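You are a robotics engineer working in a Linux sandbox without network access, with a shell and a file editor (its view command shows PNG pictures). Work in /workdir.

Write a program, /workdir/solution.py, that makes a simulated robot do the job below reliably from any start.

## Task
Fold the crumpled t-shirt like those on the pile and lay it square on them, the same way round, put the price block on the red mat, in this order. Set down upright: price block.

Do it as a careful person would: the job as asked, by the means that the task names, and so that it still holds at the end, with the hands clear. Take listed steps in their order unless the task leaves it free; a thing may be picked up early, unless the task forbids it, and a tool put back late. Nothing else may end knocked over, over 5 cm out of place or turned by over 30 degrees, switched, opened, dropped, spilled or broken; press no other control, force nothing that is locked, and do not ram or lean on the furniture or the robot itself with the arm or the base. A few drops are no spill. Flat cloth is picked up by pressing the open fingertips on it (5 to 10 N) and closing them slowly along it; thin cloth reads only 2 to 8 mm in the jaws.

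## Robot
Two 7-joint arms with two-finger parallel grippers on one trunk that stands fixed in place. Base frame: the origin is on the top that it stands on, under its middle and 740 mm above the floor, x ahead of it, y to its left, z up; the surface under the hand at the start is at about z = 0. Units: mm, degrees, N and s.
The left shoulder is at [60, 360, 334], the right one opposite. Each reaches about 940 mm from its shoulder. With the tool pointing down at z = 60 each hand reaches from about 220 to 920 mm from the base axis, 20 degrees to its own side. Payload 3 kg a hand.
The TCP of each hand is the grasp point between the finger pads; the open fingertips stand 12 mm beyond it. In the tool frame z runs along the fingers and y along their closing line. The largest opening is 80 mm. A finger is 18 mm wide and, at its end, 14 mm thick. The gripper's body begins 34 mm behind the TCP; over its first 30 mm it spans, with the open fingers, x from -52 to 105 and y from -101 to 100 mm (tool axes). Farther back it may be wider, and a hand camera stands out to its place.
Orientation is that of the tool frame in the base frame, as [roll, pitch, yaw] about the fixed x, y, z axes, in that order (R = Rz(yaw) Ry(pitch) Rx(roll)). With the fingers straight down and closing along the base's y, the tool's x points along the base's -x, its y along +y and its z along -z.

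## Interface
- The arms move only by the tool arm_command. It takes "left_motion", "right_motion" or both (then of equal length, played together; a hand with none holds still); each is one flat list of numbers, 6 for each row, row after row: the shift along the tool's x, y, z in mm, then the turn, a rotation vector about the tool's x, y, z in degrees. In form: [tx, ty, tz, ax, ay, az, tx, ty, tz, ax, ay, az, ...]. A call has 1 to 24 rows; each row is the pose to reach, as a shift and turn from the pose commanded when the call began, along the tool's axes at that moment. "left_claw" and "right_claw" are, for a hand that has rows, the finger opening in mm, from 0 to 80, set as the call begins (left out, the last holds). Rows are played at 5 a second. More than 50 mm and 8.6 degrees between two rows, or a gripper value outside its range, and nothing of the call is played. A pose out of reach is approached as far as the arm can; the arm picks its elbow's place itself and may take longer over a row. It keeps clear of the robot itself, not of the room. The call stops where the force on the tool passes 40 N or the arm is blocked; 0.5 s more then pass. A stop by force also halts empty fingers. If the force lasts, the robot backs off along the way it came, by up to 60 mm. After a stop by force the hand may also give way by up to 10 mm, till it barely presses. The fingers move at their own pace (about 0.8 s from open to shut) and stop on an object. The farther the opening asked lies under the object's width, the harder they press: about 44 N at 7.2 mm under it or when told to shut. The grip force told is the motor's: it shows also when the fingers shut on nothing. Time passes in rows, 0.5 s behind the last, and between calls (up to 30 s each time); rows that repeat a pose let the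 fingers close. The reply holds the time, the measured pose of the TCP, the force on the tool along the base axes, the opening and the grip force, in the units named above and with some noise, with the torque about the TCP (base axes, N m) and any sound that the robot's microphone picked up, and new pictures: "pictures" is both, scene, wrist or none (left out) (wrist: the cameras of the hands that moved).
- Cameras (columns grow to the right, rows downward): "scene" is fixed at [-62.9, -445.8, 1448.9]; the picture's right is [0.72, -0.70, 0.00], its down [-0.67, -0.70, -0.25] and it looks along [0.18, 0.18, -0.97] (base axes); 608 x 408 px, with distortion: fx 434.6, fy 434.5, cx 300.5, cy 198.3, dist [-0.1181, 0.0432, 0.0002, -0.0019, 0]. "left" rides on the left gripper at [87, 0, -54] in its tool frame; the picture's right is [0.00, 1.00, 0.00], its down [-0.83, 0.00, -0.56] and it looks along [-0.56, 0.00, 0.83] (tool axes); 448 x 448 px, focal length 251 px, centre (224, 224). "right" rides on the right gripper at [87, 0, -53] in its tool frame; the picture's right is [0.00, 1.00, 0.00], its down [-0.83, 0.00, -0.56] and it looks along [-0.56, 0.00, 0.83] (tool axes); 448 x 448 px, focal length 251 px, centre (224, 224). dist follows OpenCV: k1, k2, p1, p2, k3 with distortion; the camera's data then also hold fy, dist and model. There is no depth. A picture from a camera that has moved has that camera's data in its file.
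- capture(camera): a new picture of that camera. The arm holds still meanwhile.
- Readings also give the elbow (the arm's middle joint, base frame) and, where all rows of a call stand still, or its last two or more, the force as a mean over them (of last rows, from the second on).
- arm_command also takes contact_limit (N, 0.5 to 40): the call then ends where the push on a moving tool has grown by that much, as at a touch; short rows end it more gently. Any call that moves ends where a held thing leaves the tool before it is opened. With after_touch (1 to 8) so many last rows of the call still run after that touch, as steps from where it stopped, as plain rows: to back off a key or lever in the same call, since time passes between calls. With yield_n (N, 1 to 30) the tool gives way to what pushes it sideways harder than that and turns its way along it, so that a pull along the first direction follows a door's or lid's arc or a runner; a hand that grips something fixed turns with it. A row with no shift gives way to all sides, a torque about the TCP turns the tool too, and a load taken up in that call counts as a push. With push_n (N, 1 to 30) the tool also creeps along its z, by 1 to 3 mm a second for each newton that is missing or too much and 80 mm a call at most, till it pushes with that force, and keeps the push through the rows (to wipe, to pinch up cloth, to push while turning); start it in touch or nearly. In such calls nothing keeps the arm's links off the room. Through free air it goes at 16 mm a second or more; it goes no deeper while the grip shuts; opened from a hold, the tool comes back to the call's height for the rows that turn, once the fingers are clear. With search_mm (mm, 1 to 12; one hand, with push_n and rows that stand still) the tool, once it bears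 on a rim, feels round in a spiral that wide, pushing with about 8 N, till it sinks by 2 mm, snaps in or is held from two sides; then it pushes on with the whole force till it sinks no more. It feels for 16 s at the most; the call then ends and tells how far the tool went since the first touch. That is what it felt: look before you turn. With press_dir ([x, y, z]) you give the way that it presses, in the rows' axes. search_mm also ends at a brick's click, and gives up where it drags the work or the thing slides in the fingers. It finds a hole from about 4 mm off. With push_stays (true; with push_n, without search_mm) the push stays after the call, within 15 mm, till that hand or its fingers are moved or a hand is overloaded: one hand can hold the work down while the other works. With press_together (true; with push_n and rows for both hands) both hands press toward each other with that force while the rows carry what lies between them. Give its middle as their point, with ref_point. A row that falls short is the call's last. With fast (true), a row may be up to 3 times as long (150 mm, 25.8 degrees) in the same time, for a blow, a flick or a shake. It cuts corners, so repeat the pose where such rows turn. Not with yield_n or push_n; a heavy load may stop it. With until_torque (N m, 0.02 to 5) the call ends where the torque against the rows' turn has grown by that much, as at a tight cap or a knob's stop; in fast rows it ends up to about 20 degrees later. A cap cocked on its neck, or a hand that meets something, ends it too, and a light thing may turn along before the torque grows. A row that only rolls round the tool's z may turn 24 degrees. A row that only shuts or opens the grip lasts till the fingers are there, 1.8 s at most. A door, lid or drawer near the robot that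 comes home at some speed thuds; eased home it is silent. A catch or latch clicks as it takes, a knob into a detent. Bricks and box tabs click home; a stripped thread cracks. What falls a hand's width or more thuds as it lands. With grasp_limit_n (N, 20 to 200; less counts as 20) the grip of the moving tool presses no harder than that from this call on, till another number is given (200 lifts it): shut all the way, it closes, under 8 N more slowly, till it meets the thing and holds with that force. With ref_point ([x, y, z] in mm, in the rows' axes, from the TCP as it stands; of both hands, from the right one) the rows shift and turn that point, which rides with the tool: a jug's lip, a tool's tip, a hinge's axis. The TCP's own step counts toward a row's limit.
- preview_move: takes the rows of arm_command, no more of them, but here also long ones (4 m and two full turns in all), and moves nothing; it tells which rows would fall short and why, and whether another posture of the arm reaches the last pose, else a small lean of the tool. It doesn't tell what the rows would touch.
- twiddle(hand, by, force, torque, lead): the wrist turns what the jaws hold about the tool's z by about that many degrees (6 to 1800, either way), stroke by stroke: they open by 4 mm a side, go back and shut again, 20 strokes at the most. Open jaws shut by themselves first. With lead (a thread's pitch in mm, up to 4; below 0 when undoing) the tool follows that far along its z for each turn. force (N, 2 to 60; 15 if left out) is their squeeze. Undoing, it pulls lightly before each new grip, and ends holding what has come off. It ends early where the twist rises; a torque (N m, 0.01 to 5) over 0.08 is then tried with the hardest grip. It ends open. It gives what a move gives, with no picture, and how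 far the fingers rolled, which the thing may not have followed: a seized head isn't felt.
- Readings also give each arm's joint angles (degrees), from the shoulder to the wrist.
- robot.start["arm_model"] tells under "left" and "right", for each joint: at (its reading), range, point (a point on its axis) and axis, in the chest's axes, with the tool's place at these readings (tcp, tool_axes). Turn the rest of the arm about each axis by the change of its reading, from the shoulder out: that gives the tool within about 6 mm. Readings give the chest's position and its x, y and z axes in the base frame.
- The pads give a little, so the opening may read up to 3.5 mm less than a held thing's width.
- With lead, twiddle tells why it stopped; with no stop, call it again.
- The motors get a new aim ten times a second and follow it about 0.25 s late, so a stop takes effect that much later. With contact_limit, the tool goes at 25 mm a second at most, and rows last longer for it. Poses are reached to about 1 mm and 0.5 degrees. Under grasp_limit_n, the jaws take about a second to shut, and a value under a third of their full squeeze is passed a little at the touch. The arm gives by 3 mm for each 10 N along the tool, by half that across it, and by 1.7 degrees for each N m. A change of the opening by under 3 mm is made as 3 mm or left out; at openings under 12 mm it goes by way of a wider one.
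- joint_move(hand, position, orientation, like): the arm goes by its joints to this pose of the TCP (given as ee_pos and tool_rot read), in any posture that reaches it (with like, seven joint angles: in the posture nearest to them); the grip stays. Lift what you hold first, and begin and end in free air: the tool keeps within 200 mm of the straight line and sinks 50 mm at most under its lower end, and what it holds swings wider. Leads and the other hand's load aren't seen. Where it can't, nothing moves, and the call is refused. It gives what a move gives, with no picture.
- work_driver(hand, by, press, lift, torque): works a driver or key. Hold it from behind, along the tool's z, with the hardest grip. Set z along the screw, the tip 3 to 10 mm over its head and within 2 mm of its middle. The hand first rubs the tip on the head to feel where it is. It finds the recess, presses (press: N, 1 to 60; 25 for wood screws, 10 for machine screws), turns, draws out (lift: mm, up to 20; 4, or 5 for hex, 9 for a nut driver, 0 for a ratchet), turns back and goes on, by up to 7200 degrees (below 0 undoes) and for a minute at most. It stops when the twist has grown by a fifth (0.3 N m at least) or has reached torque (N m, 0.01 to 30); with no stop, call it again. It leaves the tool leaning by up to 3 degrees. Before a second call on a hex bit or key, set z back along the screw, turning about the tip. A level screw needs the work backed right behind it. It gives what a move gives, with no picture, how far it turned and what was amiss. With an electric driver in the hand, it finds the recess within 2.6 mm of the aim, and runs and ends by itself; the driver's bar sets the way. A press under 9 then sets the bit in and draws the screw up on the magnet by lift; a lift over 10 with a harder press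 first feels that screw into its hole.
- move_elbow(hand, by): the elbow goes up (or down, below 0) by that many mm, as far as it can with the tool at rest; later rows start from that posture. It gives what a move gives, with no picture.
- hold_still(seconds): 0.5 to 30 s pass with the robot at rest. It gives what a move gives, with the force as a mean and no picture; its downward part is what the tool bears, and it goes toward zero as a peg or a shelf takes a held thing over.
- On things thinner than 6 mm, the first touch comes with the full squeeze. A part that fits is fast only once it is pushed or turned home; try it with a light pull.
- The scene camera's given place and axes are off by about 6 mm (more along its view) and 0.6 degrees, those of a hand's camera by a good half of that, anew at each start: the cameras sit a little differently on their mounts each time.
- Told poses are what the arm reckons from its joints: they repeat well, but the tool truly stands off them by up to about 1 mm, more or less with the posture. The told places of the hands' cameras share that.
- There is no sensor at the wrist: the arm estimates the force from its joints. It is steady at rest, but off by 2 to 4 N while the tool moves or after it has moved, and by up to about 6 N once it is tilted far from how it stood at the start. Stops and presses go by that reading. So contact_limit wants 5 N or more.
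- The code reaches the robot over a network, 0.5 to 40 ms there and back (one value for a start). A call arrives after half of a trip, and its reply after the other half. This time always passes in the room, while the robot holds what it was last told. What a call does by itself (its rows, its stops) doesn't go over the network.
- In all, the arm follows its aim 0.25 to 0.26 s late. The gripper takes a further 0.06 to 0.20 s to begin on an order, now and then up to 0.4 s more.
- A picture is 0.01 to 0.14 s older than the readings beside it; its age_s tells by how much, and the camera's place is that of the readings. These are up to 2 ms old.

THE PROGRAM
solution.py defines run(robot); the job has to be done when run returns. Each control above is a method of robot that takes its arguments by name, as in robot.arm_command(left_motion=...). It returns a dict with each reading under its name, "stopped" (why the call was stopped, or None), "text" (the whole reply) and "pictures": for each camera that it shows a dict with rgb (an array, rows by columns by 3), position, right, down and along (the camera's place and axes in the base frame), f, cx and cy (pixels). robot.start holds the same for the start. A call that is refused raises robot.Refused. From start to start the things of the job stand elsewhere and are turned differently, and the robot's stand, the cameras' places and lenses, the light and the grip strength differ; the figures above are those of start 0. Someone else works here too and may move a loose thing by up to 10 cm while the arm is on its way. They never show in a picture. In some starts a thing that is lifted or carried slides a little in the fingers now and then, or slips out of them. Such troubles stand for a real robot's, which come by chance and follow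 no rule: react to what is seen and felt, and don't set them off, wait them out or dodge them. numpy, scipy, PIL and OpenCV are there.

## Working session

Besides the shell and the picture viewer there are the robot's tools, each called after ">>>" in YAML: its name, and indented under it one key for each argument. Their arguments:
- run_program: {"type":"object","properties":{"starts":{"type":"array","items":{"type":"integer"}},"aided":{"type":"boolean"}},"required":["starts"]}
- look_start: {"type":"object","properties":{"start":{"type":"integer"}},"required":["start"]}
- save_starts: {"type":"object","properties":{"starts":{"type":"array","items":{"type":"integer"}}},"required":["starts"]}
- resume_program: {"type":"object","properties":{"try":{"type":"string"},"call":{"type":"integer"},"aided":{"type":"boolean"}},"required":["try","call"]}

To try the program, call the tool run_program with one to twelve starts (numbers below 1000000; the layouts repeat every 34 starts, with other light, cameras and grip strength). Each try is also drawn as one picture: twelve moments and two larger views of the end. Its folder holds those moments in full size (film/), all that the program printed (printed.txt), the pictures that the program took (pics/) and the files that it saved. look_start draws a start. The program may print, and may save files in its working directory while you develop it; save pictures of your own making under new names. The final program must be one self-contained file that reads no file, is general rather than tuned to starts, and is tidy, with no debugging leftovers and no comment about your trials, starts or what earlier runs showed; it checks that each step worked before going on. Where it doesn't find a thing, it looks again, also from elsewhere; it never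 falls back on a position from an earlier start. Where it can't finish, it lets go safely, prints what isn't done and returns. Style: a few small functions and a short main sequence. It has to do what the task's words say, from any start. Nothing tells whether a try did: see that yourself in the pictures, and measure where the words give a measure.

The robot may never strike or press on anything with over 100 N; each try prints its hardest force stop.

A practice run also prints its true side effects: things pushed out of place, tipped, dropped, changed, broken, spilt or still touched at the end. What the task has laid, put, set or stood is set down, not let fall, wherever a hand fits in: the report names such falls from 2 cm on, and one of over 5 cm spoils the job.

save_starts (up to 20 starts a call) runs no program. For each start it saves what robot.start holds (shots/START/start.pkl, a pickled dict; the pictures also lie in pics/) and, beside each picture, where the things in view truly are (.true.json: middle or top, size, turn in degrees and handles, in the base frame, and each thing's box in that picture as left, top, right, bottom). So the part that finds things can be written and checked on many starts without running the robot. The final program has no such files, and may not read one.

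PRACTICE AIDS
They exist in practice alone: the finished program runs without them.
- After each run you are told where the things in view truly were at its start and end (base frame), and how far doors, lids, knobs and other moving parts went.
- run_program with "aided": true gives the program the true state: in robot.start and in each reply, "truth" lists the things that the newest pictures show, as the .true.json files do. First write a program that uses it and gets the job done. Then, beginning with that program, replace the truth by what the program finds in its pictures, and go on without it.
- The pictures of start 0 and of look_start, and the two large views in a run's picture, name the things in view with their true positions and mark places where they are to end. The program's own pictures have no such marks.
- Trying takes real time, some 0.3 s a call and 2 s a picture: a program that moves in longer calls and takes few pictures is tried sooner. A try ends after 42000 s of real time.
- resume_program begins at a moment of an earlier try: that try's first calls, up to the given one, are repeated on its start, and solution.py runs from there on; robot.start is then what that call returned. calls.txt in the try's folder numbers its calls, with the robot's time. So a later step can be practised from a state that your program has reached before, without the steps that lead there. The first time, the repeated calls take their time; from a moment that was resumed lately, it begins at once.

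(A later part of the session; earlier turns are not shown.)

```bash
cd /workdir; sed -n 330,645p dev/c_steps.py; cat dev/main.py dev/h_log.py dev/mk.sh
```

```text
    return until(lies_flat, lay_flat, arms, site, points)


# ---------------------------------------------------------------- folding

def flap_grips(site, points, hem, side, line):
    """Where the hem and the sleeve on one side still reach out beyond the line t = `line`, as (s, t) of the edge."""
    st = hem.of(points[points[:, 0] < site.front])
    sleeve = max(range(260, max(int(st[:, 0].max()) - 30, 262), 6), key=lambda s: side * edge(st, 0, s, side, 14) - 0.6 * abs(s - 325))
    bottom = max(42, 104 - hem.origin[0], hem.at(0, line + 75 * side)[0] + 30 - site.front)
    return [(s, edge(st, 0, s, side)) for s in (bottom, sleeve) if side * (edge(st, 0, s, side) - line) > 32]


def fold_side(arms, site, points, hem, side, line):
    """Fold one side of the shirt in, about the line t = `line` of the hem's frame."""
    inward, tracks = hem.angle - 90 * side, []
    for s, t in flap_grips(site, points, hem, side, line):
        grip = t - 24 * side
        start, end = hem.at(s, grip), hem.at(s, line - side * min(abs(grip - line) - 12, 40))
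        log('  grip', s, round(grip), round(line), VARIANT)
        tracks.append([point(hem.at(s, grip + 18 * side), 21, inward)] + turn_over(start, end, inward, (18, 28), 0.4 * norm(end - start))
                      + [point(end + 28 * way(inward), 31, inward)] * VARIANT[0])
    lead(arms, tracks, 36, 30, slack=24, wipe=VARIANT[0])


def side_is_in(*args):
    return not flap_grips(*args)


def draw_clear(arms, site, hem, side):
    """Slide the shirt off the pile, by both hands on the side that is folded in."""
    goal = Frame(hem.at(15, side * min(overlap(site, hem) + 35, 165)), hem.angle)
    frames = route(hem, goal, count=4)
    press_along(arms, [way for closing in (0, 90) for way in ways_along(
        [[point(f.at(s, 22 * side), 20, f.angle + closing) for f in frames] for s in (115, 350)], len(frames))])
    site.bench, site.draped = goal, False


def folding_place(site, strip):
    """The nearest place for the strip where all of it is on the table and there is room for the hands at both its ends."""
    def cost(place):
        grips = place.origin + [[[-175, 75], [-175, -75]], [[180, 75], [180, -75]]] @ place.axes
        stretch = min((norm(grips[:, ::order] - list(SHOULDER.values()), axis=2) - [[850], [765]]).max() for order in (1, -1))
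        return (cramp(grips.reshape(4, 2), 215) + 3 * (site.clash([place], STRIP, True) + max(stretch, 0))
                + 3 * max(135 - site.pile.gap(grips[1]).min(), 0) + 0.3 * abs(place.angle - strip.angle)
                + 0.1 * norm(place.origin - strip.origin) + 0.02 * norm(place.at(200) - site.pile.origin))

    places = [Frame(strip.origin + shift, strip.angle + turn)
              for shift in product(range(-90, 61, 15), range(-100, 101, 25)) for turn in range(-90, 91, 6)]
    best = min(places, key=cost)
    log('place', show(strip), round(cost(strip)), show(best), round(cost(best)))
    return best if cost(best) < cost(strip) - 30 else strip


def line_up(arms, site, points):
    """Slide the strip, by both hands, to where it can be folded in half."""
    hem = hem_of(site, points, 220)[0]
    strip = Frame(hem.at(STRIP[0] / 2), hem.angle)
    place = folding_place(site, strip)
    if place is not strip:
        frames = route(strip, place, (strip.origin + place.origin) / 2 + [30, 0])
        spots = np.percentile([s for s in range(-150, 130, 5) if 190 < strip.at(s)[0] < site.front - 30], [0, 100])
        press_along(arms, [way for closing in (0, 90) for way in ways_along(
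            [[point(f.at(s), 20, f.angle + closing) for f in frames] for s in spots], len(frames))])
    site.bench = Frame(place.at(-STRIP[0] / 2), place.angle)


def fold_half(arms, site, points):
    """Fold the collar end over, so that the shoulders come to lie on the hem."""
    hem, width, fill = hem_frame(points, site.bench.angle, 300)
    st, inward, tracks = hem.of(points), hem.angle + 180, []
    left, right = (edge(st, 0, st[:, 0].max() - 56, side) for side in (1, -1))
    for half in max((left - right) / 2 - 15, 72) * np.array([1, -1]):
        t = (left + right) / 2 + half
        top = edge(st, 1, t, 1)
        flap = max(38, hem.at(top, t)[0] + 26 - site.front)
        start, end = hem.at(top - flap, t), hem.at(flap + 6, 1.04 * half)
        log('strip', show(hem), round(width), round(fill, 3), st[:, 0].max().round(), round(top), round(flap), round(t))
        tracks.append([point(start - 25 * way(inward), 21, inward, 3), point(start, 24, inward)]
                      + turn_over(start, end, inward, (24, 34), 135) + [point(end + (flap - 6) * way(inward), 42, inward, 22)])
    lead(arms, tracks, 50, 35, slack=12, wipe=1)


def is_halved(site, points):
    return box(points)[1] < 1.3 * site.pile.length


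def fold_shirt(arms, site, points):
    """Fold both sides of the flat shirt in and then fold it in half. Returns its middle."""
    hem, width, _ = hem_of(site, points, 170)
    side, half = np.sign(hem.of(site.pile.origin)[1]) * (-1 if site.draped else 1), site.pile.width / 2 - 7
    points = until(side_is_in, fold_side, arms, site, points, hem, side, side * half)
    if site.draped:
        draw_clear(arms, site, hem, side)
        points = outline(arms, site)
    hem, width, _ = hem_of(site, points, 170)
    points = until(side_is_in, fold_side, arms, site, points, hem, -side, side * (width / 2 - 7 - 2 * half))
    bench = site.bench
    line_up(arms, site, points)
    if norm(bench.origin - site.bench.origin) > 40:
        points = outline(arms, site)
    return until(is_halved, fold_half, arms, site, points).mean(axis=0)


# ---------------------------------------------------------------- stacking

def sliding(site, packet, stage):
    """How much the folded shirt runs into on its clearest way along the table to `stage`, and its frames on that way."""
    options = []
    for aside in product((0, -130, 130), repeat=2):
        frames = route(packet, stage, (packet.origin + stage.origin) / 2 + aside)
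        options.append((site.clash(frames[1:], packet.size, True) + 0.01 * norm(aside), frames))
    return min(options, key=lambda option: option[0])


def staging(site, packet, far_side=False):
    """Where to lay the folded shirt, turned like the pile, for one straight pull onto it; and how ill that goes.

    The pull is best by a corner of the fold, and fair by a side. The open collar end must not lead.
    """
    pile, size, options = site.pile, packet.size, []
    for pull in np.arange(-177.5, 180, 5):
        stage = Frame(pile.at(*-way(pull) * ((size / abs(way(pull))).min() + 105)), pile.angle)
        faults = site.clash(route(stage, pile)[:-1], size) + (0 if far_side else sliding(site, packet, stage)[0])
        cost = 3 * faults + np.interp(pull, (-180, -152, -120, -90, -70, 0, 70, 90, 110, 139, 180), (20, 0, 25, 25, 45, 300, 45, 25, 25, 0, 20))
        options.append((cost + cramp([pile.at(*rim_grip(packet, pull, 10))], 185), stage, (pull, round(faults))))
    best = min(options, key=lambda option: option[0])
    log('stage', far_side, show(best[1]), round(best[0]), best[2])
    return best[:2]


def crossing(site, packet):
    """How to tow the folded shirt over the pile to its far side: the frames at both ends, the bend between them and the leading side."""
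    pile, size, options = site.pile, packet.size, []
    for *ahead, before, beyond, pull in product(range(270, 380, 15), range(220, 420, 20), (-60, 0, 60, 120), (350, 420), (270, 320), (139, -152)):
        start, bend, end = np.c_[ahead, pile.origin[1] + np.sign(pile.origin[1]) * np.array([-before, -90, beyond])]
        start, end = Frame(start, heading(bend - start) - pull), Frame(end, heading(end - bend) - pull)
        turns = abs(wrap(start.angle - packet.angle)) + 2 * abs(wrap(end.angle - pile.angle)) + abs(wrap(end.angle - start.angle))
        faults = site.clash(route(start, end, bend, 14), size) + site.clash([start, end], size, True)
        options.append((3 * faults + 0.2 * turns, start, end, bend, pull))
    best = min(options, key=lambda option: option[0])
    log('cross', round(best[0]), show(best[1]), show(best[2]), *best[3:])
    return best[1:]


def slide(arms, site, packet, stage):
    """Press the open fingertips on the leading part of the folded shirt and slide it along the table."""
    frames = sliding(site, packet, stage)[1]
    ahead = np.clip(packet.of(stage.origin) / 4, -45, 45)
    ways = [ways_along([[point(f.at(*ahead * share), packet.top - 1, f.angle + closing) for f in frames]], len(frames))
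            for closing, share in ((0, (0.5, 1.2)), (90, (1, 0.5)))]
    press_along(arms, ways[0] + ways[1])


def slide_to(arms, site, packet, stage):
    """Slide the folded shirt until it lies at `stage`, and return it as it then lies."""
    for _ in range(3):
        if abs(wrap(packet.angle - stage.angle)) < 7 and norm(packet.origin - stage.origin) < 25:
            break
        slide(arms, site, packet, stage)
        packet = measure_folded(arms, stage.origin, site.pile)
    return packet


def rim_grip(packet, pull, inside):
    """The place so far inside the folded shirt's rim by which a pull in this direction does not turn it."""
    return HEAVY + way(pull) * ((packet.size / 2 - inside - HEAVY * np.sign(way(pull))) / abs(way(pull))).min()


def tow(arms, pile, packet, goal, pull, bend=None):
    """Pinch the folded shirt's rim on the side `pull`, lift that and tow the shirt to `goal`, over the pile or onto it."""
    by_side, out = rim_grip(packet, pull, 32)[0] > -45, way(pull)
    grip = rim_grip(packet, pull, 44 if by_side else 32)
    width = min(norm(rim_grip(packet, pull, 0) - grip) + 18, 66)

    def at(frame, z, beyond=0, tilt=0):
        return point(frame.at(*grip + beyond * out), z, frame.angle + pull + 180, tilt)

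    log('draw', round(wrap(pull)), grip.round(), round(width))
    track, top = [at(packet, 22, width / 2, 6), at(packet, 40), at(packet, pile.top + 70, 25)], pile.top
    _, *frames, goal = route(packet, goal, bend, round(norm(goal.origin - packet.origin) / 85) + 1)
    for frame in frames:
        if pile.gap(frame.at(*grip)) > 30 and norm(frame.origin - goal.origin) < norm(pile.origin - goal.origin):
            top = 0
        track.append(at(frame, top + 78))
    track += [at(goal, top + 62, -29), at(goal, top + 52, -6), at(goal, top + 35, 8), at(goal, top + 37, 28)]
    lead(arms, [track], width, 30, slack=18, wipe=1, thick=5.5 if by_side else 3)


def landing(site, pull):
    """Where to aim on the pile: a little off an arm's foot that is near, and against the shirt's drift."""
    pile, size = site.pile, site.pile.size + 30
    shifts = [np.array(shift) for shift in product(range(-14, 15, 2), repeat=2)]
    shift = min(shifts, key=lambda shift: site.clash([Frame(pile.at(*shift), pile.angle)], size) + 0.5 * norm(shift))
    drift = 3 * way(pull + 90)
    log('landing', shift, drift.round())
    return Frame(pile.at(*shift + drift), pile.angle)


def stack(arms, site, place):
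    """Line the folded shirt up beside the pile and tow it up onto it, from the far side if the near one has no room."""
    pile = site.pile = measure_folded(arms, site.pile.origin)
    packet = measure_folded(arms, place, pile)
    (cost, stage), (far_cost, far_stage) = (staging(site, packet, far_side) for far_side in (False, True))
    if cost > far_cost + 65 and abs(pile.origin[1]) > 350:
        stage = far_stage
        start, end, bend, pull = crossing(site, packet)
        tow(arms, pile, slide_to(arms, site, packet, start), end, pull, bend)
        packet = measure_folded(arms, end.origin, pile)
    packet = slide_to(arms, site, packet, stage)
    pull = wrap(heading(pile.origin - packet.origin) - pile.angle)
    tow(arms, pile, packet, landing(site, pull), pull)


def lies_square(arms, site):
    """Whether the shirt, which is what stands higher than the pile did, lies square on it."""
    pile = site.pile
    whole = measure_folded(arms, pile.origin)
    if whole.top < pile.top + 10:
        raise Failed('the shirt is not on the pile')
    shirt = whole.plan.nearest(whole.plan.cloth() & (whole.plan.heights(110) > whole.top - 17), pile.origin, 15000)
    low, high = np.percentile(pile.of(whole.plan.xy[shirt]), [1, 99], axis=0)
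    log('square', low.round(), high.round())
    return bool(abs(low + high).max() / 2 < 22 and (whole.size - pile.size).max() < 35)


# ---------------------------------------------------------------- the block

def find(arms, site, colour, size, place=None):
    """A frame along the thing of this colour and size, seen from right above. It is first looked for at `place`."""
    for attempt in range(4):
        places = [place]
        if place is None or attempt:
            plan = survey(arms, attempt)
            places = [plan.xy[blob].mean(axis=0) for blob in site.sighted(plan, colour, size)[:2]]
        for place in places:
            for _ in range(3):
                plan = Plan(overhead(arms, place, 240, sides=[0]), place, 170, cell=1, z=size[2])
                found = [box(plan.xy[blob]) for blob in site.sighted(plan, colour, size)]
                log('  find', size, place.round(), [(show(f), round(a), round(b)) for f, a, b in found])
                if not found:
                    break
                frame, length, width = min(found, key=lambda one: norm(np.subtract(one[1:], size[:2])))
                if norm(frame.origin - place) < 25 and abs(np.subtract((length, width), size[:2])).max() < 14:
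                    return frame
                place = frame.origin
    raise Failed('the %s is not in sight' % ('block' if size == BLOCK else 'mat'))


def body_gap(poses, pile):
    """How far the gripper's body stays from the pile with the folded shirt on it."""
    corners = np.array([(x, y, -34) for x in (-45, 0, 45) for y in (-101, -50, 0, 50, 101)] + [(105, y, -34) for y in (-25, 25)])
    places = poses[:, None, :3] + corners @ rotation(poses).as_matrix().transpose(0, 2, 1)
    return np.hypot(np.maximum(pile.gap(places[..., :2]), 0), np.maximum(places[..., 2] - pile.top - 25, 0)).min()


def block_ways(site, block, mat):
    """Ways to take the block and set it on the mat, the easiest first. The hand leans alike all along, so it stays upright."""
    hand, options = nearer(mat.origin), []
    for quarter, lean, turn, shift in product(range(4), (0, 12, 22, 30, 38, 46), range(0, 360, 15), (-14, 0, 14)):
        take, put = (np.r_[xy, z, wrist_turn(hand, xy, yaw)] for xy, z, yaw in (
            (block.origin, 25, block.angle + 90 * quarter), (mat.at(shift), 25 + MAT[2], mat.angle + turn)))
        carry = np.vstack([take, np.linspace(take, put, 7) + [0, 0, 16, 0], put])
        poses = np.c_[carry, -lean * way(carry[:, 3]).T]
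        cost = (3 * strain({hand: poses}) + 5 * max(0, 22 - body_gap(poses, site.pile)) + 0.015 * lean ** 2
                + 25 * (quarter % 2) + 0.4 * abs(shift) + 0.08 * abs(put[3] - take[3]) + 40 * abs(way(turn + 90 * quarter)[1]))
        options.append((cost, poses, (quarter, lean, turn, shift)))
    options.sort(key=lambda option: option[0])
    log('block ways', [(round(o[0]), o[2]) for o in options[:3]])
    return [(cost, [{hand: pose} for pose in (backed(poses[0], 80), *poses, backed(poses[-1], 60))]) for cost, poses, _ in options[:12:3]]


def backed(pose, by):
    """The pose drawn back along the fingers."""
    return pose - np.r_[rotation(pose).apply([0, 0, by]), 0, 0, 0]


def move_block(arms, site):
    """Take the block, carry it just above the table, set it down on the mat and see that it stands there."""
    mat, block = find(arms, site, RED, MAT), find(arms, site, WOOD, BLOCK, *site.blocks)
    hover, take, *carry, put, away = arms.start_on(block_ways(site, block, mat))
    hand, = take
    arms.move([hover], claw=80)
    plan = Plan(arms.shots([hand]), block.origin, 70, cell=1, z=BLOCK[2] * 0.7)
    seen = plan.xy[plan.nearest(plan.colour(*WOOD), block.origin, 900)].mean(axis=0)
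    log('hover', block.of(seen).round())
    if norm(seen - block.origin) > 16:
        raise Failed('the block has been moved')
    arms.move([take], 20, contact_limit=15)
    arms.jaws([hand], 0, grasp_limit_n=30)
    if arms.opening(hand) < BLOCK[1] - 8:
        raise Failed('the block is not in the jaws')
    arms.move(carry, 25)
    arms.play(divided([carry[-1], put], 4) + [put], contact_limit=20)
    arms.jaws([hand], 80)
    arms.move([away, over(put, 130)], 30)
    offset = mat.of(find(arms, site, WOOD, BLOCK, mat.origin).origin)
    log('on mat', offset.round())
    if abs(offset[0]) > 26 or abs(offset[1]) > 18:
        raise Failed('the block does not stand on the mat')


def retried(arms, step, *args):
    """Do a step; where it fails, let go and begin it anew."""
    for last in (False, False, False, True):
        try:
            return step(arms, *args)
        except Failed as failure:
            log('FAILED', step.__name__, failure)
            if last:
                raise
            arms.let_go()


def run(robot):
    robot = Spy(robot)
    arms = Arms(robot)
    to_do = ['fold the shirt', 'lay it square on the pile', 'put the price block on the red mat']
    try:
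        arms.draw_in()
        site = Site(arms)
        place = fold_shirt(arms, site, spread_shirt(arms, site))
        del to_do[0]
        stack(arms, site, place)
        square = lies_square(arms, site)
        to_do = to_do[square:]
        retried(arms, move_block, site)
        print('Done.' if square else 'Not done: the shirt lies on the pile, but not quite square.')
    except (Failed, robot.Refused) as failure:
        print('Stopped, because %s. Not done: %s.' % (failure, '; '.join(to_do)))
        arms.let_go()
    with suppress(Failed, robot.Refused):
        arms.travel({})


# ---------------------------------------------------------------- harness
import time, pickle, json
LOG = open('log.txt', 'w')
def log(*a): print(*a, file=LOG, flush=True)
MOUNTS = {h: [0, 0, 0] for h in HANDS}
class Spy:
    def __init__(s, robot):
        s.r = robot; s.start = robot.start; s.Refused = robot.Refused; s.t0 = time.time(); s.n = 0; s.truth = {}
        s.note(robot.start); globals()['VARIANT'] = [int(b) for b in format(int(robot.start['pictures']['left']['rgb'].sum()) % 4, '02b')] if robot.start.get('pictures') and 'left' in robot.start['pictures'] else [0, 0]
        if 'left_ee_pos' not in s.start: s.start = s.hold_still(seconds=0.5)
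        if s.start['time_s'] > 1:
            s.start = dict(s.start, pictures={h: h for h in HANDS}); globals()['mount_error'] = lambda h: np.array(MOUNTS[h], float)
    def note(s, rep):
        for t in rep.get('truth') or []:
            k = t['name'] + (str(int(t['centre'][2] > 20)) if 'folded' in t['name'] else '') if 'centre' in t else t['name']
            tag = {'folded yellow t-shirt1': 'truepile', 'price block': 'trueblock'}.get(k)
            if tag and (k not in s.truth or norm(np.subtract(t['centre'], s.truth[k]['centre'])) > 2): log(tag, (*t['centre'][:2], wrap(t['yaw'] + 90)))
            s.truth[k] = t
    def __getattr__(s, name):
        def call(**kw):
            try: rep = getattr(s.r, name)(**kw)
            except s.Refused as e: s.n += 1; log(s.n, name, 'REFUSED', kw.get('hand'), np.round(kw.get('position', 0)), np.round(kw.get('like', 0)), str(e)[:60]); raise
            s.n += 1; s.note(rep)
            if name == 'preview_move':
                if 'short' in rep['text']: log(s.n, 'preview', rep['text'][:200].replace('\n', ' | '))
            elif name == 'capture':
                t = [t for t in rep.get('truth') or [] if t['name'] == 'yellow t-shirt']
                log(s.n, 'shot', kw['camera'], [(np.array(k['own_corners']).astype(int).tolist(), k['neck'], k['lies_open'], k['top_z']) for k in t])
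            else:
                rows = max([len(v) // 6 for k, v in kw.items() if 'motion' in k] + [0])
                log(s.n, name[:3], rows, ','.join(k for k in kw if 'motion' not in k and 'claw' not in k) if name != 'joint_move' else kw['hand'][0], 't=%.1f' % rep['time_s'], 'real=%.0f' % (time.time() - s.t0), (rep.get('stopped') or '').replace('stopped in', 'STOP').replace('the force on the tool', 'force')[:75],
                    *['%s(%d %d %d) F%d o%s j%d,%d,%d,%d' % (h[0], *np.round(rep[h + '_ee_pos']), round(rep[h + '_contact_force'][2]), rep[h + '_opening'], *rep[h + '_joint angles'][1:5]) for h in HANDS])
                extra = [l for l in rep['text'].split('\n') if not l.startswith(('left_', 'right_', 'chest', 'time_s', 'stopped', 'left joints', 'right joints', 'stops so far'))]
                if extra and name != 'move_elbow': log('    ', str(extra)[:300])
            return rep
        return call
def true_sleeves(t):
    z = lambda p: complex(p[0], p[1])
    a, b = z(t['own_corners'][2]), z(t['own_corners'][3]); A, B = complex(137, -206), complex(145, -22)
    return [np.array([w.real, w.imag]) for w in (a + (w - A) * (b - a) / (B - A) for w in (complex(120, -8), complex(128, -212)))]
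def show(f): return '%s %.1f' % (f.origin.round(), f.angle) + (' %.0fx%.0f top %.0f' % (f.length, f.width, f.top) if hasattr(f, 'top') else '')

def why(stations):
    rows = divided([over(stations[0])] + stations + [over(stations[-1])], 30)
    best = None
    F = faults({h: np.array([r[h] for r in rows]) for h in rows[0]}); i = norm(F, axis=1).argmax()
    B = 'h- h+ cam h0 h1 h2 el f1 f2 f3 wr'.split()
    N = [h[0] + ':' + n for h in rows[0] for n in ['j%d' % k for k in range(1, 8)] + [a + '.' + b for a in 'table ahead behind pole Lfoot Rfoot'.split() for b in B]] + ['arms.' + b for b in B]
    return '' if norm(F[i]) < 25 else 'row %d/%d %s %s' % (i, len(rows), [(N[k], int(F[i, k])) for k in np.argsort(-F[i])[:3]], [np.round(p).astype(int).tolist() for p in rows[i].values()])
#!/bin/sh
# mk.sh runfile : builds solution.py for practice
cd /workdir; cat dev/a_geo.py dev/b_see.py dev/c_steps.py dev/h_log.py "$@" > solution.py; python3 -m py_compile solution.py
```

```bash
cd /workdir; diff dev_049/c_steps.py dev/c_steps.py | sed -n 1,200p; ls runs | tail -5; cat tmp/lg.sh tmp/sub.py; nproc
```

```text
209c209
<     """The heap's middle and the tips of what sticks out of it, the large and flat ones first."""
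---
>     """The points that the heap covers and the tips of what sticks out of it, the large and flat ones first."""
219,221c219
<     if len(lobes) < 2:
<         raise Failed('no cuffs show on the heap')
<     return place, lobes
---
>     return plan.xy[heap], lobes
225,226c223,227
<     """Slide the heap to the floor, its collar to the back of that frame. Returns where the left and right cuff then are."""
<     heap, lobes = heap_lobes(arms, site.heap)
---
>     """Slide the heap to the floor, its collar to the back of that frame. Returns the ways from its middle to the left and right cuff."""
>     points, lobes = heap_lobes(arms, site.heap)
>     if len(lobes) < 3:
>         raise Failed('the collar and the cuffs do not all show')
>     heap = points.mean(axis=0)
228,229d228
<     if len(cuffs) < 2:
<         raise Failed('the cuffs do not both show')
241c240,245
<     return [goal.at(0, side * norm(cuffs[0] - cuffs[1]) / 2) for side in (1, -1)]
---
>     return [goal.at(0, side * norm(cuffs[0] - cuffs[1]) / 2) - site.heap for side in (1, -1)]
> 
> 
> def outermost(points, direction):
>     """A place on the cloth near its farthest reach in this direction."""
>     return points[np.argsort(-points @ direction)[:150]].mean(axis=0)
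248,249c252,256
<         tips = [tip for _, tip in heap_lobes(arms, points.mean(axis=0))[1]]
<         left, right = (min(tips, key=lambda tip: norm(tip - cuff)) for cuff in cuffs)
---
>         points, lobes = heap_lobes(arms, points.mean(axis=0))
>         middle = points.mean(axis=0)
>         left, right = (min([tip for _, tip in lobes if norm(tip - middle - cuff) < 60] or [outermost(points, cuff)],
>                            key=lambda tip: norm(tip - middle - cuff)) for cuff in cuffs)
>         log('cuffs', (left - middle - cuffs[0]).round(), (right - middle - cuffs[1]).round())
251c258
<         left, right = (points[np.argsort(-side * floor.of(points)[:, 1])[:60]].mean(axis=0) for side in (1, -1))
---
>         left, right = (outermost(points, side * floor.axes[1]) for side in (1, -1))
257c264,265
<               + [point(floor.at(s, side * t), z, floor.angle) for s, z, t in hang] for cuff, side in ((left, 1), (right, -1))]
---
>               + [point(np.minimum(floor.at(s, side * t), (site.front - 60, np.inf)), z, floor.angle) for s, z, t in hang]
>               for cuff, side in ((left, 1), (right, -1))]
315c323
<     return width > 1.6 * site.pile.width and fill > 0.95 and laid_out
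---
>     return width > 1.6 * site.pile.width and fill > (0.91 if site.draped else 0.95) and laid_out
340,344c348,352
<         start, end = hem.at(s, grip), hem.at(s, 2 * line - grip + 12 * side)
<         log('  grip', s, round(grip), round(line))
<         tracks.append([point(hem.at(s, grip + 18 * side), 21, inward)]
<                       + turn_over(start, end, inward, (18, 28), 0.75 * abs(grip - line)))
<     lead(arms, tracks, 36, 30, slack=24)
---
>         start, end = hem.at(s, grip), hem.at(s, line - side * min(abs(grip - line) - 12, 40))
>         log('  grip', s, round(grip), round(line), VARIANT)
>         tracks.append([point(hem.at(s, grip + 18 * side), 21, inward)] + turn_over(start, end, inward, (18, 28), 0.4 * norm(end - start))
>                       + [point(end + 28 * way(inward), 31, inward)] * VARIANT[0])
>     lead(arms, tracks, 36, 30, slack=24, wipe=VARIANT[0])
356c364
<         [[point(f.at(s, 45 * side), 20, f.angle + closing) for f in frames] for s in (115, 350)], len(frames))])
---
>         [[point(f.at(s, 22 * side), 20, f.angle + closing) for f in frames] for s in (115, 350)], len(frames))])
513,514c521,522
<     pile, size = site.pile, site.pile.size + 34
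<     shifts = [np.array(shift) for shift in product(range(-8, 9, 2), repeat=2)]
---
>     pile, size = site.pile, site.pile.size + 30
>     shifts = [np.array(shift) for shift in product(range(-14, 15, 2), repeat=2)]
050_start114
050_start119
050_start125
050_start129
050_start133
#!/bin/sh
# lg.sh run start... : the short log, up to the second failure
r=$1; shift
for s in "$@"; do echo "== $s"; grep -E -v '^[0-9]+ (shot|joi [0-9] [lr] t=[0-9.]+ real=[0-9]+  l|arm [0-9]+ [a-z_,]* ?t=[0-9.]+ real=[0-9]+  l)|force changed|^front|  find|^hover|^  ways|^lobes' /workdir/runs/${r}_start$s/log.txt | sed -E 's/  */ /g;s/ real=[0-9]*//;s/\{.left.*//;s/ hand would fall short://;s/ hand out of reach, approached as far as the arm can:/ SHORT/g;s/ \(1 is at the shoulder\)//g;s/the arm would meet/meets/g;s/another posture.*//;s/it found no way there; nothing moved/noway/' | awk -v n=${N:-1} '{print} /^NOT DONE/{k++; if(k>=n) exit}' | cut -c1-${W:-170}; done
def sub(path, old, new):
    s=open(path).read(); assert s.count(old)==1, (path, old[:60], s.count(old)); open(path,'w').write(s.replace(old,new))
A,B,C,M,H='dev/a_geo.py','dev/b_see.py','dev/c_steps.py','dev/main.py','dev/h_log.py'
2
```

```bash
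cd /workdir; ls runs/050* | head -30; cat tmp/k9.py; cat tmp/k10.py; cat tmp/fin.py; cat tmp/neck.py
```

```text
runs/050_start104:
calls.txt
film.png
log.txt
printed.txt
solution.py

runs/050_start105:
calls.txt
film.png
log.txt
printed.txt
solution.py

runs/050_start107:
calls.txt
film.png
log.txt
printed.txt
solution.py

runs/050_start108:
calls.txt
film.png
log.txt
printed.txt
solution.py

runs/050_start109:
calls.txt
# the whole chain's planning on drawn outlines
exec(open('dev/a_geo.py').read()); exec(open('dev/b_see.py').read()); exec(open('dev/c_steps.py').read()); exec(open('tmp/lay.py').read().split("if __name__")[0])
import sys,time
VARIANT=[1,1]

def why(stations):
    rows = divided([over(stations[0])] + stations + [over(stations[-1])], 30)
    best = None
    F = faults({h: np.array([r[h] for r in rows]) for h in rows[0]}); i = norm(F, axis=1).argmax()
    B = 'h- h+ cam h0 h1 h2 el f1 f2 f3 wr'.split()
    N = [h[0] + ':' + n for h in rows[0] for n in ['j%d' % k for k in range(1, 8)] + [a + '.' + b for a in 'table ahead behind pole Lfoot Rfoot'.split() for b in B]] + ['arms.' + b for b in B]
    return '' if norm(F[i]) < 25 else 'row %d/%d %s %s' % (i, len(rows), [(N[k], int(F[i, k])) for k in np.argsort(-F[i])[:3]], [np.round(p).astype(int).tolist() for p in rows[i].values()])
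show=lambda f:'%s %.0f'%(f.origin.round().astype(int).tolist(),f.angle)
out=[]
def log(*a): out.append(' '.join(map(str,a if a[0]!='  ways' else ['e/w',*a[1][0][1:],a[2]])))
_wa=ways_along
def ways_along(tracks,level=1):
    w=_wa(tracks,level)
    if w:
        st=w[0][1]; rows=divided([over(st[0])]+st+[over(st[-1])],30)
        out.append('j2 %d gap %d'%(min(skeleton(h,np.array([r[h] for r in rows]))[0][:,1].min() for h in rows[0]), min(body_gap(np.array([pressing(st[0][h],40)]),LOW) for h in st[0])))
    return w
def lead(arms,tracks,*a,**k): ways_along(tracks)
def press_along(arms,ways): pass
class Stop(Exception): pass
class FA:
    def start_on(s,ways): raise Stop()
def pts(f,poly,front):
    m=np.zeros((300,300),np.uint8); cv2.fillPoly(m,[np.int32([(t/2+150,s/2+20) for s,t in poly])],1); i,j=np.nonzero(m)
    P=f.origin+np.c_[(i-20)*2,(j-150)*2]@f.axes; return P[P[:,0]<front+12]
def sidep(open_): return [(0,161),(265,161),(270,205),(365,190),(425,65),(437,50)] if open_ else [(0,92),(412,92),(425,65),(437,50)]
poly=lambda l,r: sidep(l)+[(s,-t) for s,t in sidep(r)[::-1]]
def fold(o,a,l=222,w=186):
    P=Folded.__new__(Folded); Frame.__init__(P,o,a); P.length,P.width,P.top=l,w,33; P.size=np.array([l,w]); P.rim=P.origin+RIM*P.size@P.axes; return P
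def slide_to(arms,site,packet,stage): slide(arms,site,packet,stage); return fold(stage.origin,stage.angle)
steps=sys.argv[1]
for n in map(int,sys.argv[2:]):
    L=LAY[n]; site=Site.__new__(Site); p=L.get('pile') or {10:(255,130,170),23:(215,140,160),25:(190,140,-170),11:(300,-520,0),26:(300,-520,0)}[n]
    P=site.pile=fold(p[:2],p[2],225); site.blocks=[np.array(L['block'][:2])]; F=site.front=L['front']
    LOW=fold(p[:2],p[2],229,189); LOW.top=17
    site.floor,site.bench=choose_places(P,F); b=site.bench; side=int(np.sign(b.of(P.origin)[1]))
    def go(name,f,*a):
        out.clear()
        if name[0] in steps or name=='line':
            try: f(FA(),*a)
            except Stop: pass
            if name[0] in steps: print(n,name,' | '.join(out).replace('np.float64','').replace('  ',' ')[:900])
    heap_lobes=lambda a,p:(np.array([site.floor.origin]),[(0,site.floor.at(0,t)) for t in (108,-108)])
    go('open',open_out,site,np.array([site.floor.origin]),[site.floor.at(0,t)-site.floor.origin for t in (108,-108)])
    go('flat',lay_flat,site,pts(Frame(site.floor.at(-105),site.floor.angle),[(0,160),(150,160),(150,240),(230,240),(230,-240),(150,-240),(150,-160),(0,-160)],F))
    site.draped=overlap(site,b)>0
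    if site.draped: side=-side
    go('side1',fold_side,site,pts(b,poly(1,1),F),b,side,side*86)
    if site.draped: go('line',draw_clear,site,b,side); b=site.bench
    go('side2',fold_side,site,pts(b,poly(side<0,side>0),F),b,-side,-side*86)
    go('line',line_up,site,pts(b,poly(0,0),F)); b=site.bench
    go('half',fold_half,site,pts(b,poly(0,0),F))
    state=[P,fold(b.at(100),b.angle+180)]
    def measure_folded(arms,c,beside=None):
        if state: return state.pop(0)
        return fold(c,last_goal[0].angle)
    last_goal=[]; _tow=globals().get('_tow',tow)
    def tow(arms,pile,packet,goal,*a): last_goal[:]=[goal]; _tow(arms,pile,packet,goal,*a)
    go('tow',stack,site,0)
import sys; args=sys.argv[1:]; sys.argv=['x','-','9']
exec(open('tmp/k9.py').read())
for a in args:
    x,y,ang=map(float,a.split(',')); st=Frame((x,y),ang); site.bench=Frame(st.at(-212),ang); out.clear()
    fold_half(FA(),site,pts(site.bench,poly(0,0),F)); print(a, round(site.clash([st],STRIP,True)), ' | '.join(out[2:])[:230])
# fin.py RUN : the packet before the pull and the stack after it, with the true pile drawn in
exec(open('tmp/t1.py').read().split("if __name__")[0]); exec(open('tmp/lay.py').read().split("if __name__")[0])
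import re
ims=[]
for d in [d for r in sys.argv[1:] for d in sorted(glob.glob(f'runs/{r}*'))]:
    L=open(d+'/log.txt').read().split('\n'); fs=sorted(f for f in glob.glob(d+'/pics/*.png') if '/000_' not in f); k=0; pile=None; drawn=False; last=None; neck=None
    for l in L:
        if re.match(r'\d+ shot',l):
            k+=1
            if '[([' in l: neck=eval(l[l.index('[(['):])[0]
        m=re.match(r'folded \[ *(-?\d+)\. +(-?\d+)\.\] (-?[\d.]+) (\d+)x(\d+) top (\d+)',l)
        if l.startswith('truepile'): pile=Frame(eval(l[8:])[:2],eval(l[8:])[2])
        if l.startswith('draw'):
            drawn=l; show_=[(last,20,None)] if last else []
        if m:
            v=list(map(float,m.groups())); last=(k,v)
            if pile is None:
                p=LAY[int(d.split('start')[1])%34].get('pile',v[:3]); pile=Frame(p[:2],p[2])
            if drawn:
                for (kk,v),z,pl_ in show_+[(last,52,pile)]:
                    P=[load(f) for f in fs[kk-2:kk]]; pl=Plan(P,np.array(v[:2]),165,cell=1.05,z=z); im=show(pl); txt='%s %dx%d'%(d[5:].replace('_start',' '),v[3],v[4])
                    if pl_:
                        for e,c in ((0,(0,0,255)),(25,(255,0,0))): cv2.polylines(im,[np.int32([px(pl,pile.at(a*(114+e),b*(94+e))) for a,b in ((1,1),(1,-1),(-1,-1),(-1,1))])],True,c,1)
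                        txt=drawn[:9]+(' neck %s hem %s'%(pile.of(np.array(neck[1][:2])).round().astype(int),pile.of(np.mean(neck[0][:2],0)[:2]).round().astype(int)) if neck else '')
                    cv2.putText(im,txt,(4,14),0,.45,(255,255,255),1); ims.append(im)
                show_=[]
sheet(ims,1920)
# neck.py RUN.. : the true neck across the shirt: flat, as a strip, as a packet (hem frame sign), and on the pile
import re,sys,glob,numpy as np
way=lambda a:np.array([np.cos(np.radians(a)),np.sin(np.radians(a))])
for d in [d for r in sys.argv[1:] for d in sorted(glob.glob(f'runs/{r}*'))]:
    T=None; o=[]; pile=None; seen=set()
    for l in open(d+'/log.txt'):
        m=re.match(r'\d+ shot \w+ (\[\(.*)',l)
        if m: T=eval(m.group(1))[0]
        m=re.match(r'(flat|strip|folded) \[ *(-?\d+)\. +(-?\d+)\.\] (-?[\d.]+) (\S+)(?: top (\d+))?',l)
        if m and T:
            k=m.group(1); c=np.array([float(m.group(2)),float(m.group(3))]); a=float(m.group(4)); n=np.array(T[1][:2])-c
            if k=='folded':
                if pile is None: pile=(c,a)
                if np.linalg.norm(c-pile[0])<60:
                    if int(m.group(6))<48: continue
                    n=np.array(T[1][:2])-pile[0]; a=pile[1]; k='pile'
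                o.append('%s(%d,%d)%s'%(k[0].upper(),n@way(a),n@way(a+90),m.group(5)))
            elif k not in seen: seen.add(k); o.append('%s %d'%(k,n@way(a+90)))
    print(d[5:].replace('_start',' '),*o)
```

```bash
cd /workdir; python3 tmp/neck.py 046 047 048 049 050 | cut -c1-200; cat tmp/lay.py | head -30
```

```text
046 35 flat -13 strip -7 F(101,16)220x186 F(105,12)218x187 P(99,-4)222x194
046 36 flat 19 strip 22 F(96,-7)216x198 F(98,-10)221x199 F(100,-14)228x199 F(97,-14)223x194
046 40 flat -2 strip -14 F(101,-2)224x188 F(102,-1)218x192 P(95,-12)219x194
046 41 flat 5 strip 3 F(94,13)213x181 F(94,15)214x182 F(98,11)220x187 F(99,8)214x185 P(102,69)233x209
046 43 flat -9
046 44 flat 39
046 49 flat -1 strip -4 F(104,3)212x184 F(101,0)212x188 P(89,-2)233x196
046 51 flat 0 strip -2 F(55,8)209x178 F(54,8)212x180 F(101,11)234x184 F(98,6)224x185 P(103,74)235x211
046 55 flat 2 strip -15 F(65,10)211x187 F(103,7)222x185 F(-72,-100)368x230
046 61 flat 11
047 55
048 55
049 68 flat -8 strip -16 F(94,25)220x187 F(94,27)219x189 P(107,15)220x188
049 70 flat -7 strip -4 F(91,33)228x194 F(92,31)231x195 F(92,26)232x195 F(93,26)228x192 P(97,50)237x213
049 74 flat 4 strip 10 F(102,-2)219x198 F(107,0)218x198 P(105,0)219x195
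049 75 flat -15 strip -14 F(85,27)225x184 F(86,29)224x184 F(90,19)222x191 F(100,12)218x189 P(106,25)224x199
049 77 flat -30
049 78
049 89 flat 2 strip -1 F(65,9)201x179 F(96,8)214x186 P(95,16)218x205
049 93 flat -15
049 95
049 99 flat -4 strip -23 F(69,35)216x183 F(69,35)218x180 F(72,31)218x188 F(77,29)216x182 P(102,50)235x203
050 104 flat 4 strip -5 F(101,9)228x203 F(100,4)229x205 F(105,1)237x201 F(107,4)232x203 P(113,22)239x226
050 105 flat 129
050 107 flat -6 strip -27 F(95,29)218x210 F(95,30)221x210 P(93,30)221x225
050 108 flat -3 strip -11 F(106,15)226x212 F(107,15)222x215 P(108,29)229x210
050 109 flat 2 strip -5 F(100,-5)219x220 F(101,-6)221x222 F(103,0)232x221 F(102,0)229x226 P(106,24)235x229
050 111 flat -1
050 112 flat 0 strip -16 F(97,8)223x202 F(96,11)224x204 P(108,19)225x214
050 114 flat 10 strip 7 F(28,8)195x218 F(29,8)196x221 P(111,25)231x220
050 119 flat -7 strip -8 F(92,36)233x232 F(95,33)234x234 F(95,20)231x234 F(97,21)228x238 P(104,11)226x250
050 125 flat 3 strip -4 F(93,-2)212x204 F(93,3)219x198 P(96,13)224x215
050 129 flat -2 strip -5 F(100,18)239x249 F(101,17)236x249 F(101,3)233x228 F(108,5)245x255
050 133 flat -4 strip -11 F(108,9)240x200 F(104,6)237x200 F(109,4)240x202 F(111,6)236x201 P(113,38)249x218
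import json,glob,pickle,numpy as np,re
LAY={}
for n in range(34):
    T={}
    for f in glob.glob(f'shots/{n}/pics/*.true.json'):
        for t in json.load(open(f))['things']:
            k=t['name']+(str(int(t['centre'][2])) if 'folded' in t['name'] else ''); T[k]=t
    L={}
    t=T.get('folded yellow t-shirt31') or T.get('folded yellow t-shirt32')
    if t: L['pile']=(*t['centre'][:2],(t['yaw']+90+180)%360-180)
    t=T.get('price block')
    if t: L['block']=(*t['centre'][:2],t['yaw'])
    t=T.get('red mat')
    if t: L['mat']=(*t['top'][:2],t['yaw'])
    t=T.get('yellow t-shirt')
    if t: L['heap']=tuple(t['centre'][:2])
    for f in sorted(glob.glob(f'runs/0[23][0-9]_start{n}/log.txt')):
        s=open(f).read(); m=re.search(r'folded \[ *(-?\d+)\. +(-?\d+)\.\] (-?[\d.]+)',s); b=re.search(r'site (\d+).*\[\[(-?\d+)\.0, (-?\d+)',s)
        if m and b:
            L.setdefault('pile',tuple(map(float,m.groups()))); L.setdefault('block',(float(b.group(2)),float(b.group(3)),0)); L['front']=int(b.group(1))
    L['kind']='C' if n in (9,10,12,23,25) else 'B' if n in (2,5,7,17,20,21,24,27,28,31,32,33) else 'A'
    L.setdefault('front',{'A':680,'C':520,'B':{21:520,33:520,27:419,20:373}.get(n,470)}[L['kind']])
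    LAY[n]=L
if __name__=='__main__':
    for n,L in sorted(LAY.items(),key=lambda x:x[1]['kind']): print(n,L['kind'],L['front'],*['%s %s'%(k,tuple(int(x) for x in L[k])) if k in L else '-' for k in ('pile','block','mat','heap')])
```

```bash
cd /workdir; for r in 049_start68 049_start70 049_start74 049_start75 049_start89 049_start99 050_start104 050_start107 050_start108 050_start109 050_start112 050_start119 050_start125 050_start133; do echo "== $r"; grep -E '^(  grip|strip|flat)' runs/$r/log.txt | tr -s ' ' | tr '\n' ';' | cut -c1-330; echo; done
```

```text
== 049_start68
flat [591. -1.] 181.5 320 0.98 436.0; grip 42 135 85; grip 326 180 85; grip 42 -99 -49; grip 326 -159 -49;strip [596. -2.] 182.5 185 0.953 442.0 422 38 76;strip [596. -2.] 182.5 185 0.953 442.0 433 38 -68;

== 049_start70
flat [78. -0.] 1.5 324 0.982 424.0; grip 42 138 86; grip 314 175 86; grip 42 -96 -54; grip 326 -149 -54;strip [ 227. -203.] 75.0 187 0.953 445.0 428 38 76;strip [ 227. -203.] 75.0 187 0.953 445.0 427 38 -68;

== 049_start74
flat [593. -0.] 180.5 326 0.989 435.0; grip 42 138 87; grip 326 166 87; grip 42 -102 -55; grip 326 -148 -55;strip [598. 0.] 179.5 190 0.975 439.0 428 38 84;strip [598. 0.] 179.5 190 0.975 439.0 415 38 -76;

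== 049_start75
flat [71. 0.] 2.0 325 0.981 430.0; grip 42 139 85; grip 326 162 85; grip 42 -98 -52; grip 326 -147 -52;strip [ 220. -203.] 74.5 186 0.949 451.0 431 38 75;strip [ 220. -203.] 74.5 186 0.949 451.0 437 38 -69;

== 049_start89
flat [94. 3.] 0.5 328 0.993 444.0; grip 42 139 86; grip 326 167 86; grip 42 -103 -49; grip 320 -149 -49;strip [ 244. -194.] 74.5 186 0.966 448.0 432 38 77;strip [ 244. -194.] 74.5 186 0.966 448.0 434 38 -67;

== 049_start99
flat [72. 0.] 1.0 320 0.985 432.0; grip 42 134 86; grip 326 163 86; grip 42 -99 -48; grip 326 -156 -48;strip [ 244. -188.] 80.5 185 0.957 441.0 416 38 74;strip [ 244. -188.] 80.5 185 0.957 441.0 426 38 -70;

== 050_start104
flat [65. -0.] 1.0 323 0.99 433.0; grip 42 137 86 [1, 0]; grip 326 174 86 [1, 0]; grip 42 -105 -48 [1, 0]; grip 326 -152 -48 [1, 0];strip [ 229. -196.] 78.5 196 0.98 445.0 426 38 82;strip [ 229. -196.] 78.5 196 0.98 445.0 417 38 -92;

== 050_start107
flat [72. 2.] -0.5 323 0.978 428.0; grip 42 138 86 [1, 0]; grip 326 202 86 [1, 0]; grip 42 -102 -46 [1, 0]; grip 326 -155 -46 [1, 0];strip [ 244. -202.] 80.5 200 0.942 444.0 419 38 83;strip [ 244. -202.] 80.5 200 0.942 444.0 426 38 -90;

== 050_start108
flat [590. -1.] 181.0 324 0.99 439.0; grip 42 138 89 [0, 0]; grip 326 183 89 [0, 0]; grip 42 -106 -52 [0, 0]; grip 320 -153 -52 [0, 0];strip [592. -2.] 181.5 204 0.981 439.0 417 38 88;strip [592. -2.] 181.5 204 0.981 439.0 419 38 -84;

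== 050_start109
flat [71. -1.] 0.0 322 0.987 430.0; grip 42 138 85 [1, 1]; grip 326 174 85 [1, 1]; grip 42 -98 -46 [1, 1]; grip 326 -183 -46 [1, 1]; grip 326 -68 -46 [1, 1];strip [ 231. -211.] 78.5 209 0.961 444.0 421 38 89;strip [ 231. -211.] 78.5 209 0.961 444.0 411 38 -92;

== 050_start112
flat [ 91. -17.] -3.0 320 0.957 422.0; grip 42 -127 -85 [1, 0]; grip 326 -158 -85 [1, 0]; grip 42 109 42 [1, 0]; grip 326 198 42 [1, 0]; grip 326 65 42 [1, 0];strip [142. -65.] -36.5 206 0.968 437.0 417 38 77;strip [142. -65.] -36.5 206 0.968 437.0 416 38 -86;

== 050_start119
flat [72. 1.] 1.0 324 0.98 430.0; grip 42 138 85 [1, 0]; grip 326 209 85 [1, 0]; grip 42 -97 -49 [1, 0]; grip 302 -158 -49 [1, 0];strip [ 239. -212.] 80.5 206 0.952 445.0 410 38 116;strip [ 239. -212.] 80.5 206 0.952 445.0 414 38 -93;

== 050_start125
flat [ 94. -20.] 1.5 310 0.981 438.0; grip 42 -127 -85 [0, 0]; grip 326 -162 -85 [0, 0]; grip 42 109 41 [0, 0]; grip 326 191 41 [0, 0]; grip 326 67 41 [0, 0];strip [142. -67.] -39.0 200 0.961 438.0 428 38 57;strip [142. -67.] -39.0 200 0.961 438.0 417 38 -87;

== 050_start133
flat [64. 1.] 2.0 325 0.985 438.0; grip 42 139 86 [0, 0]; grip 326 171 86 [0, 0]; grip 42.55638668720488 -98 -53 [0, 0]; grip 326 -156 -53 [0, 0];strip [ 234. -205.] 81.5 202 0.969 451.0 431 38 84;strip [ 234. -205.] 81.5 202 0.969 451.0 419 38 -89;
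```

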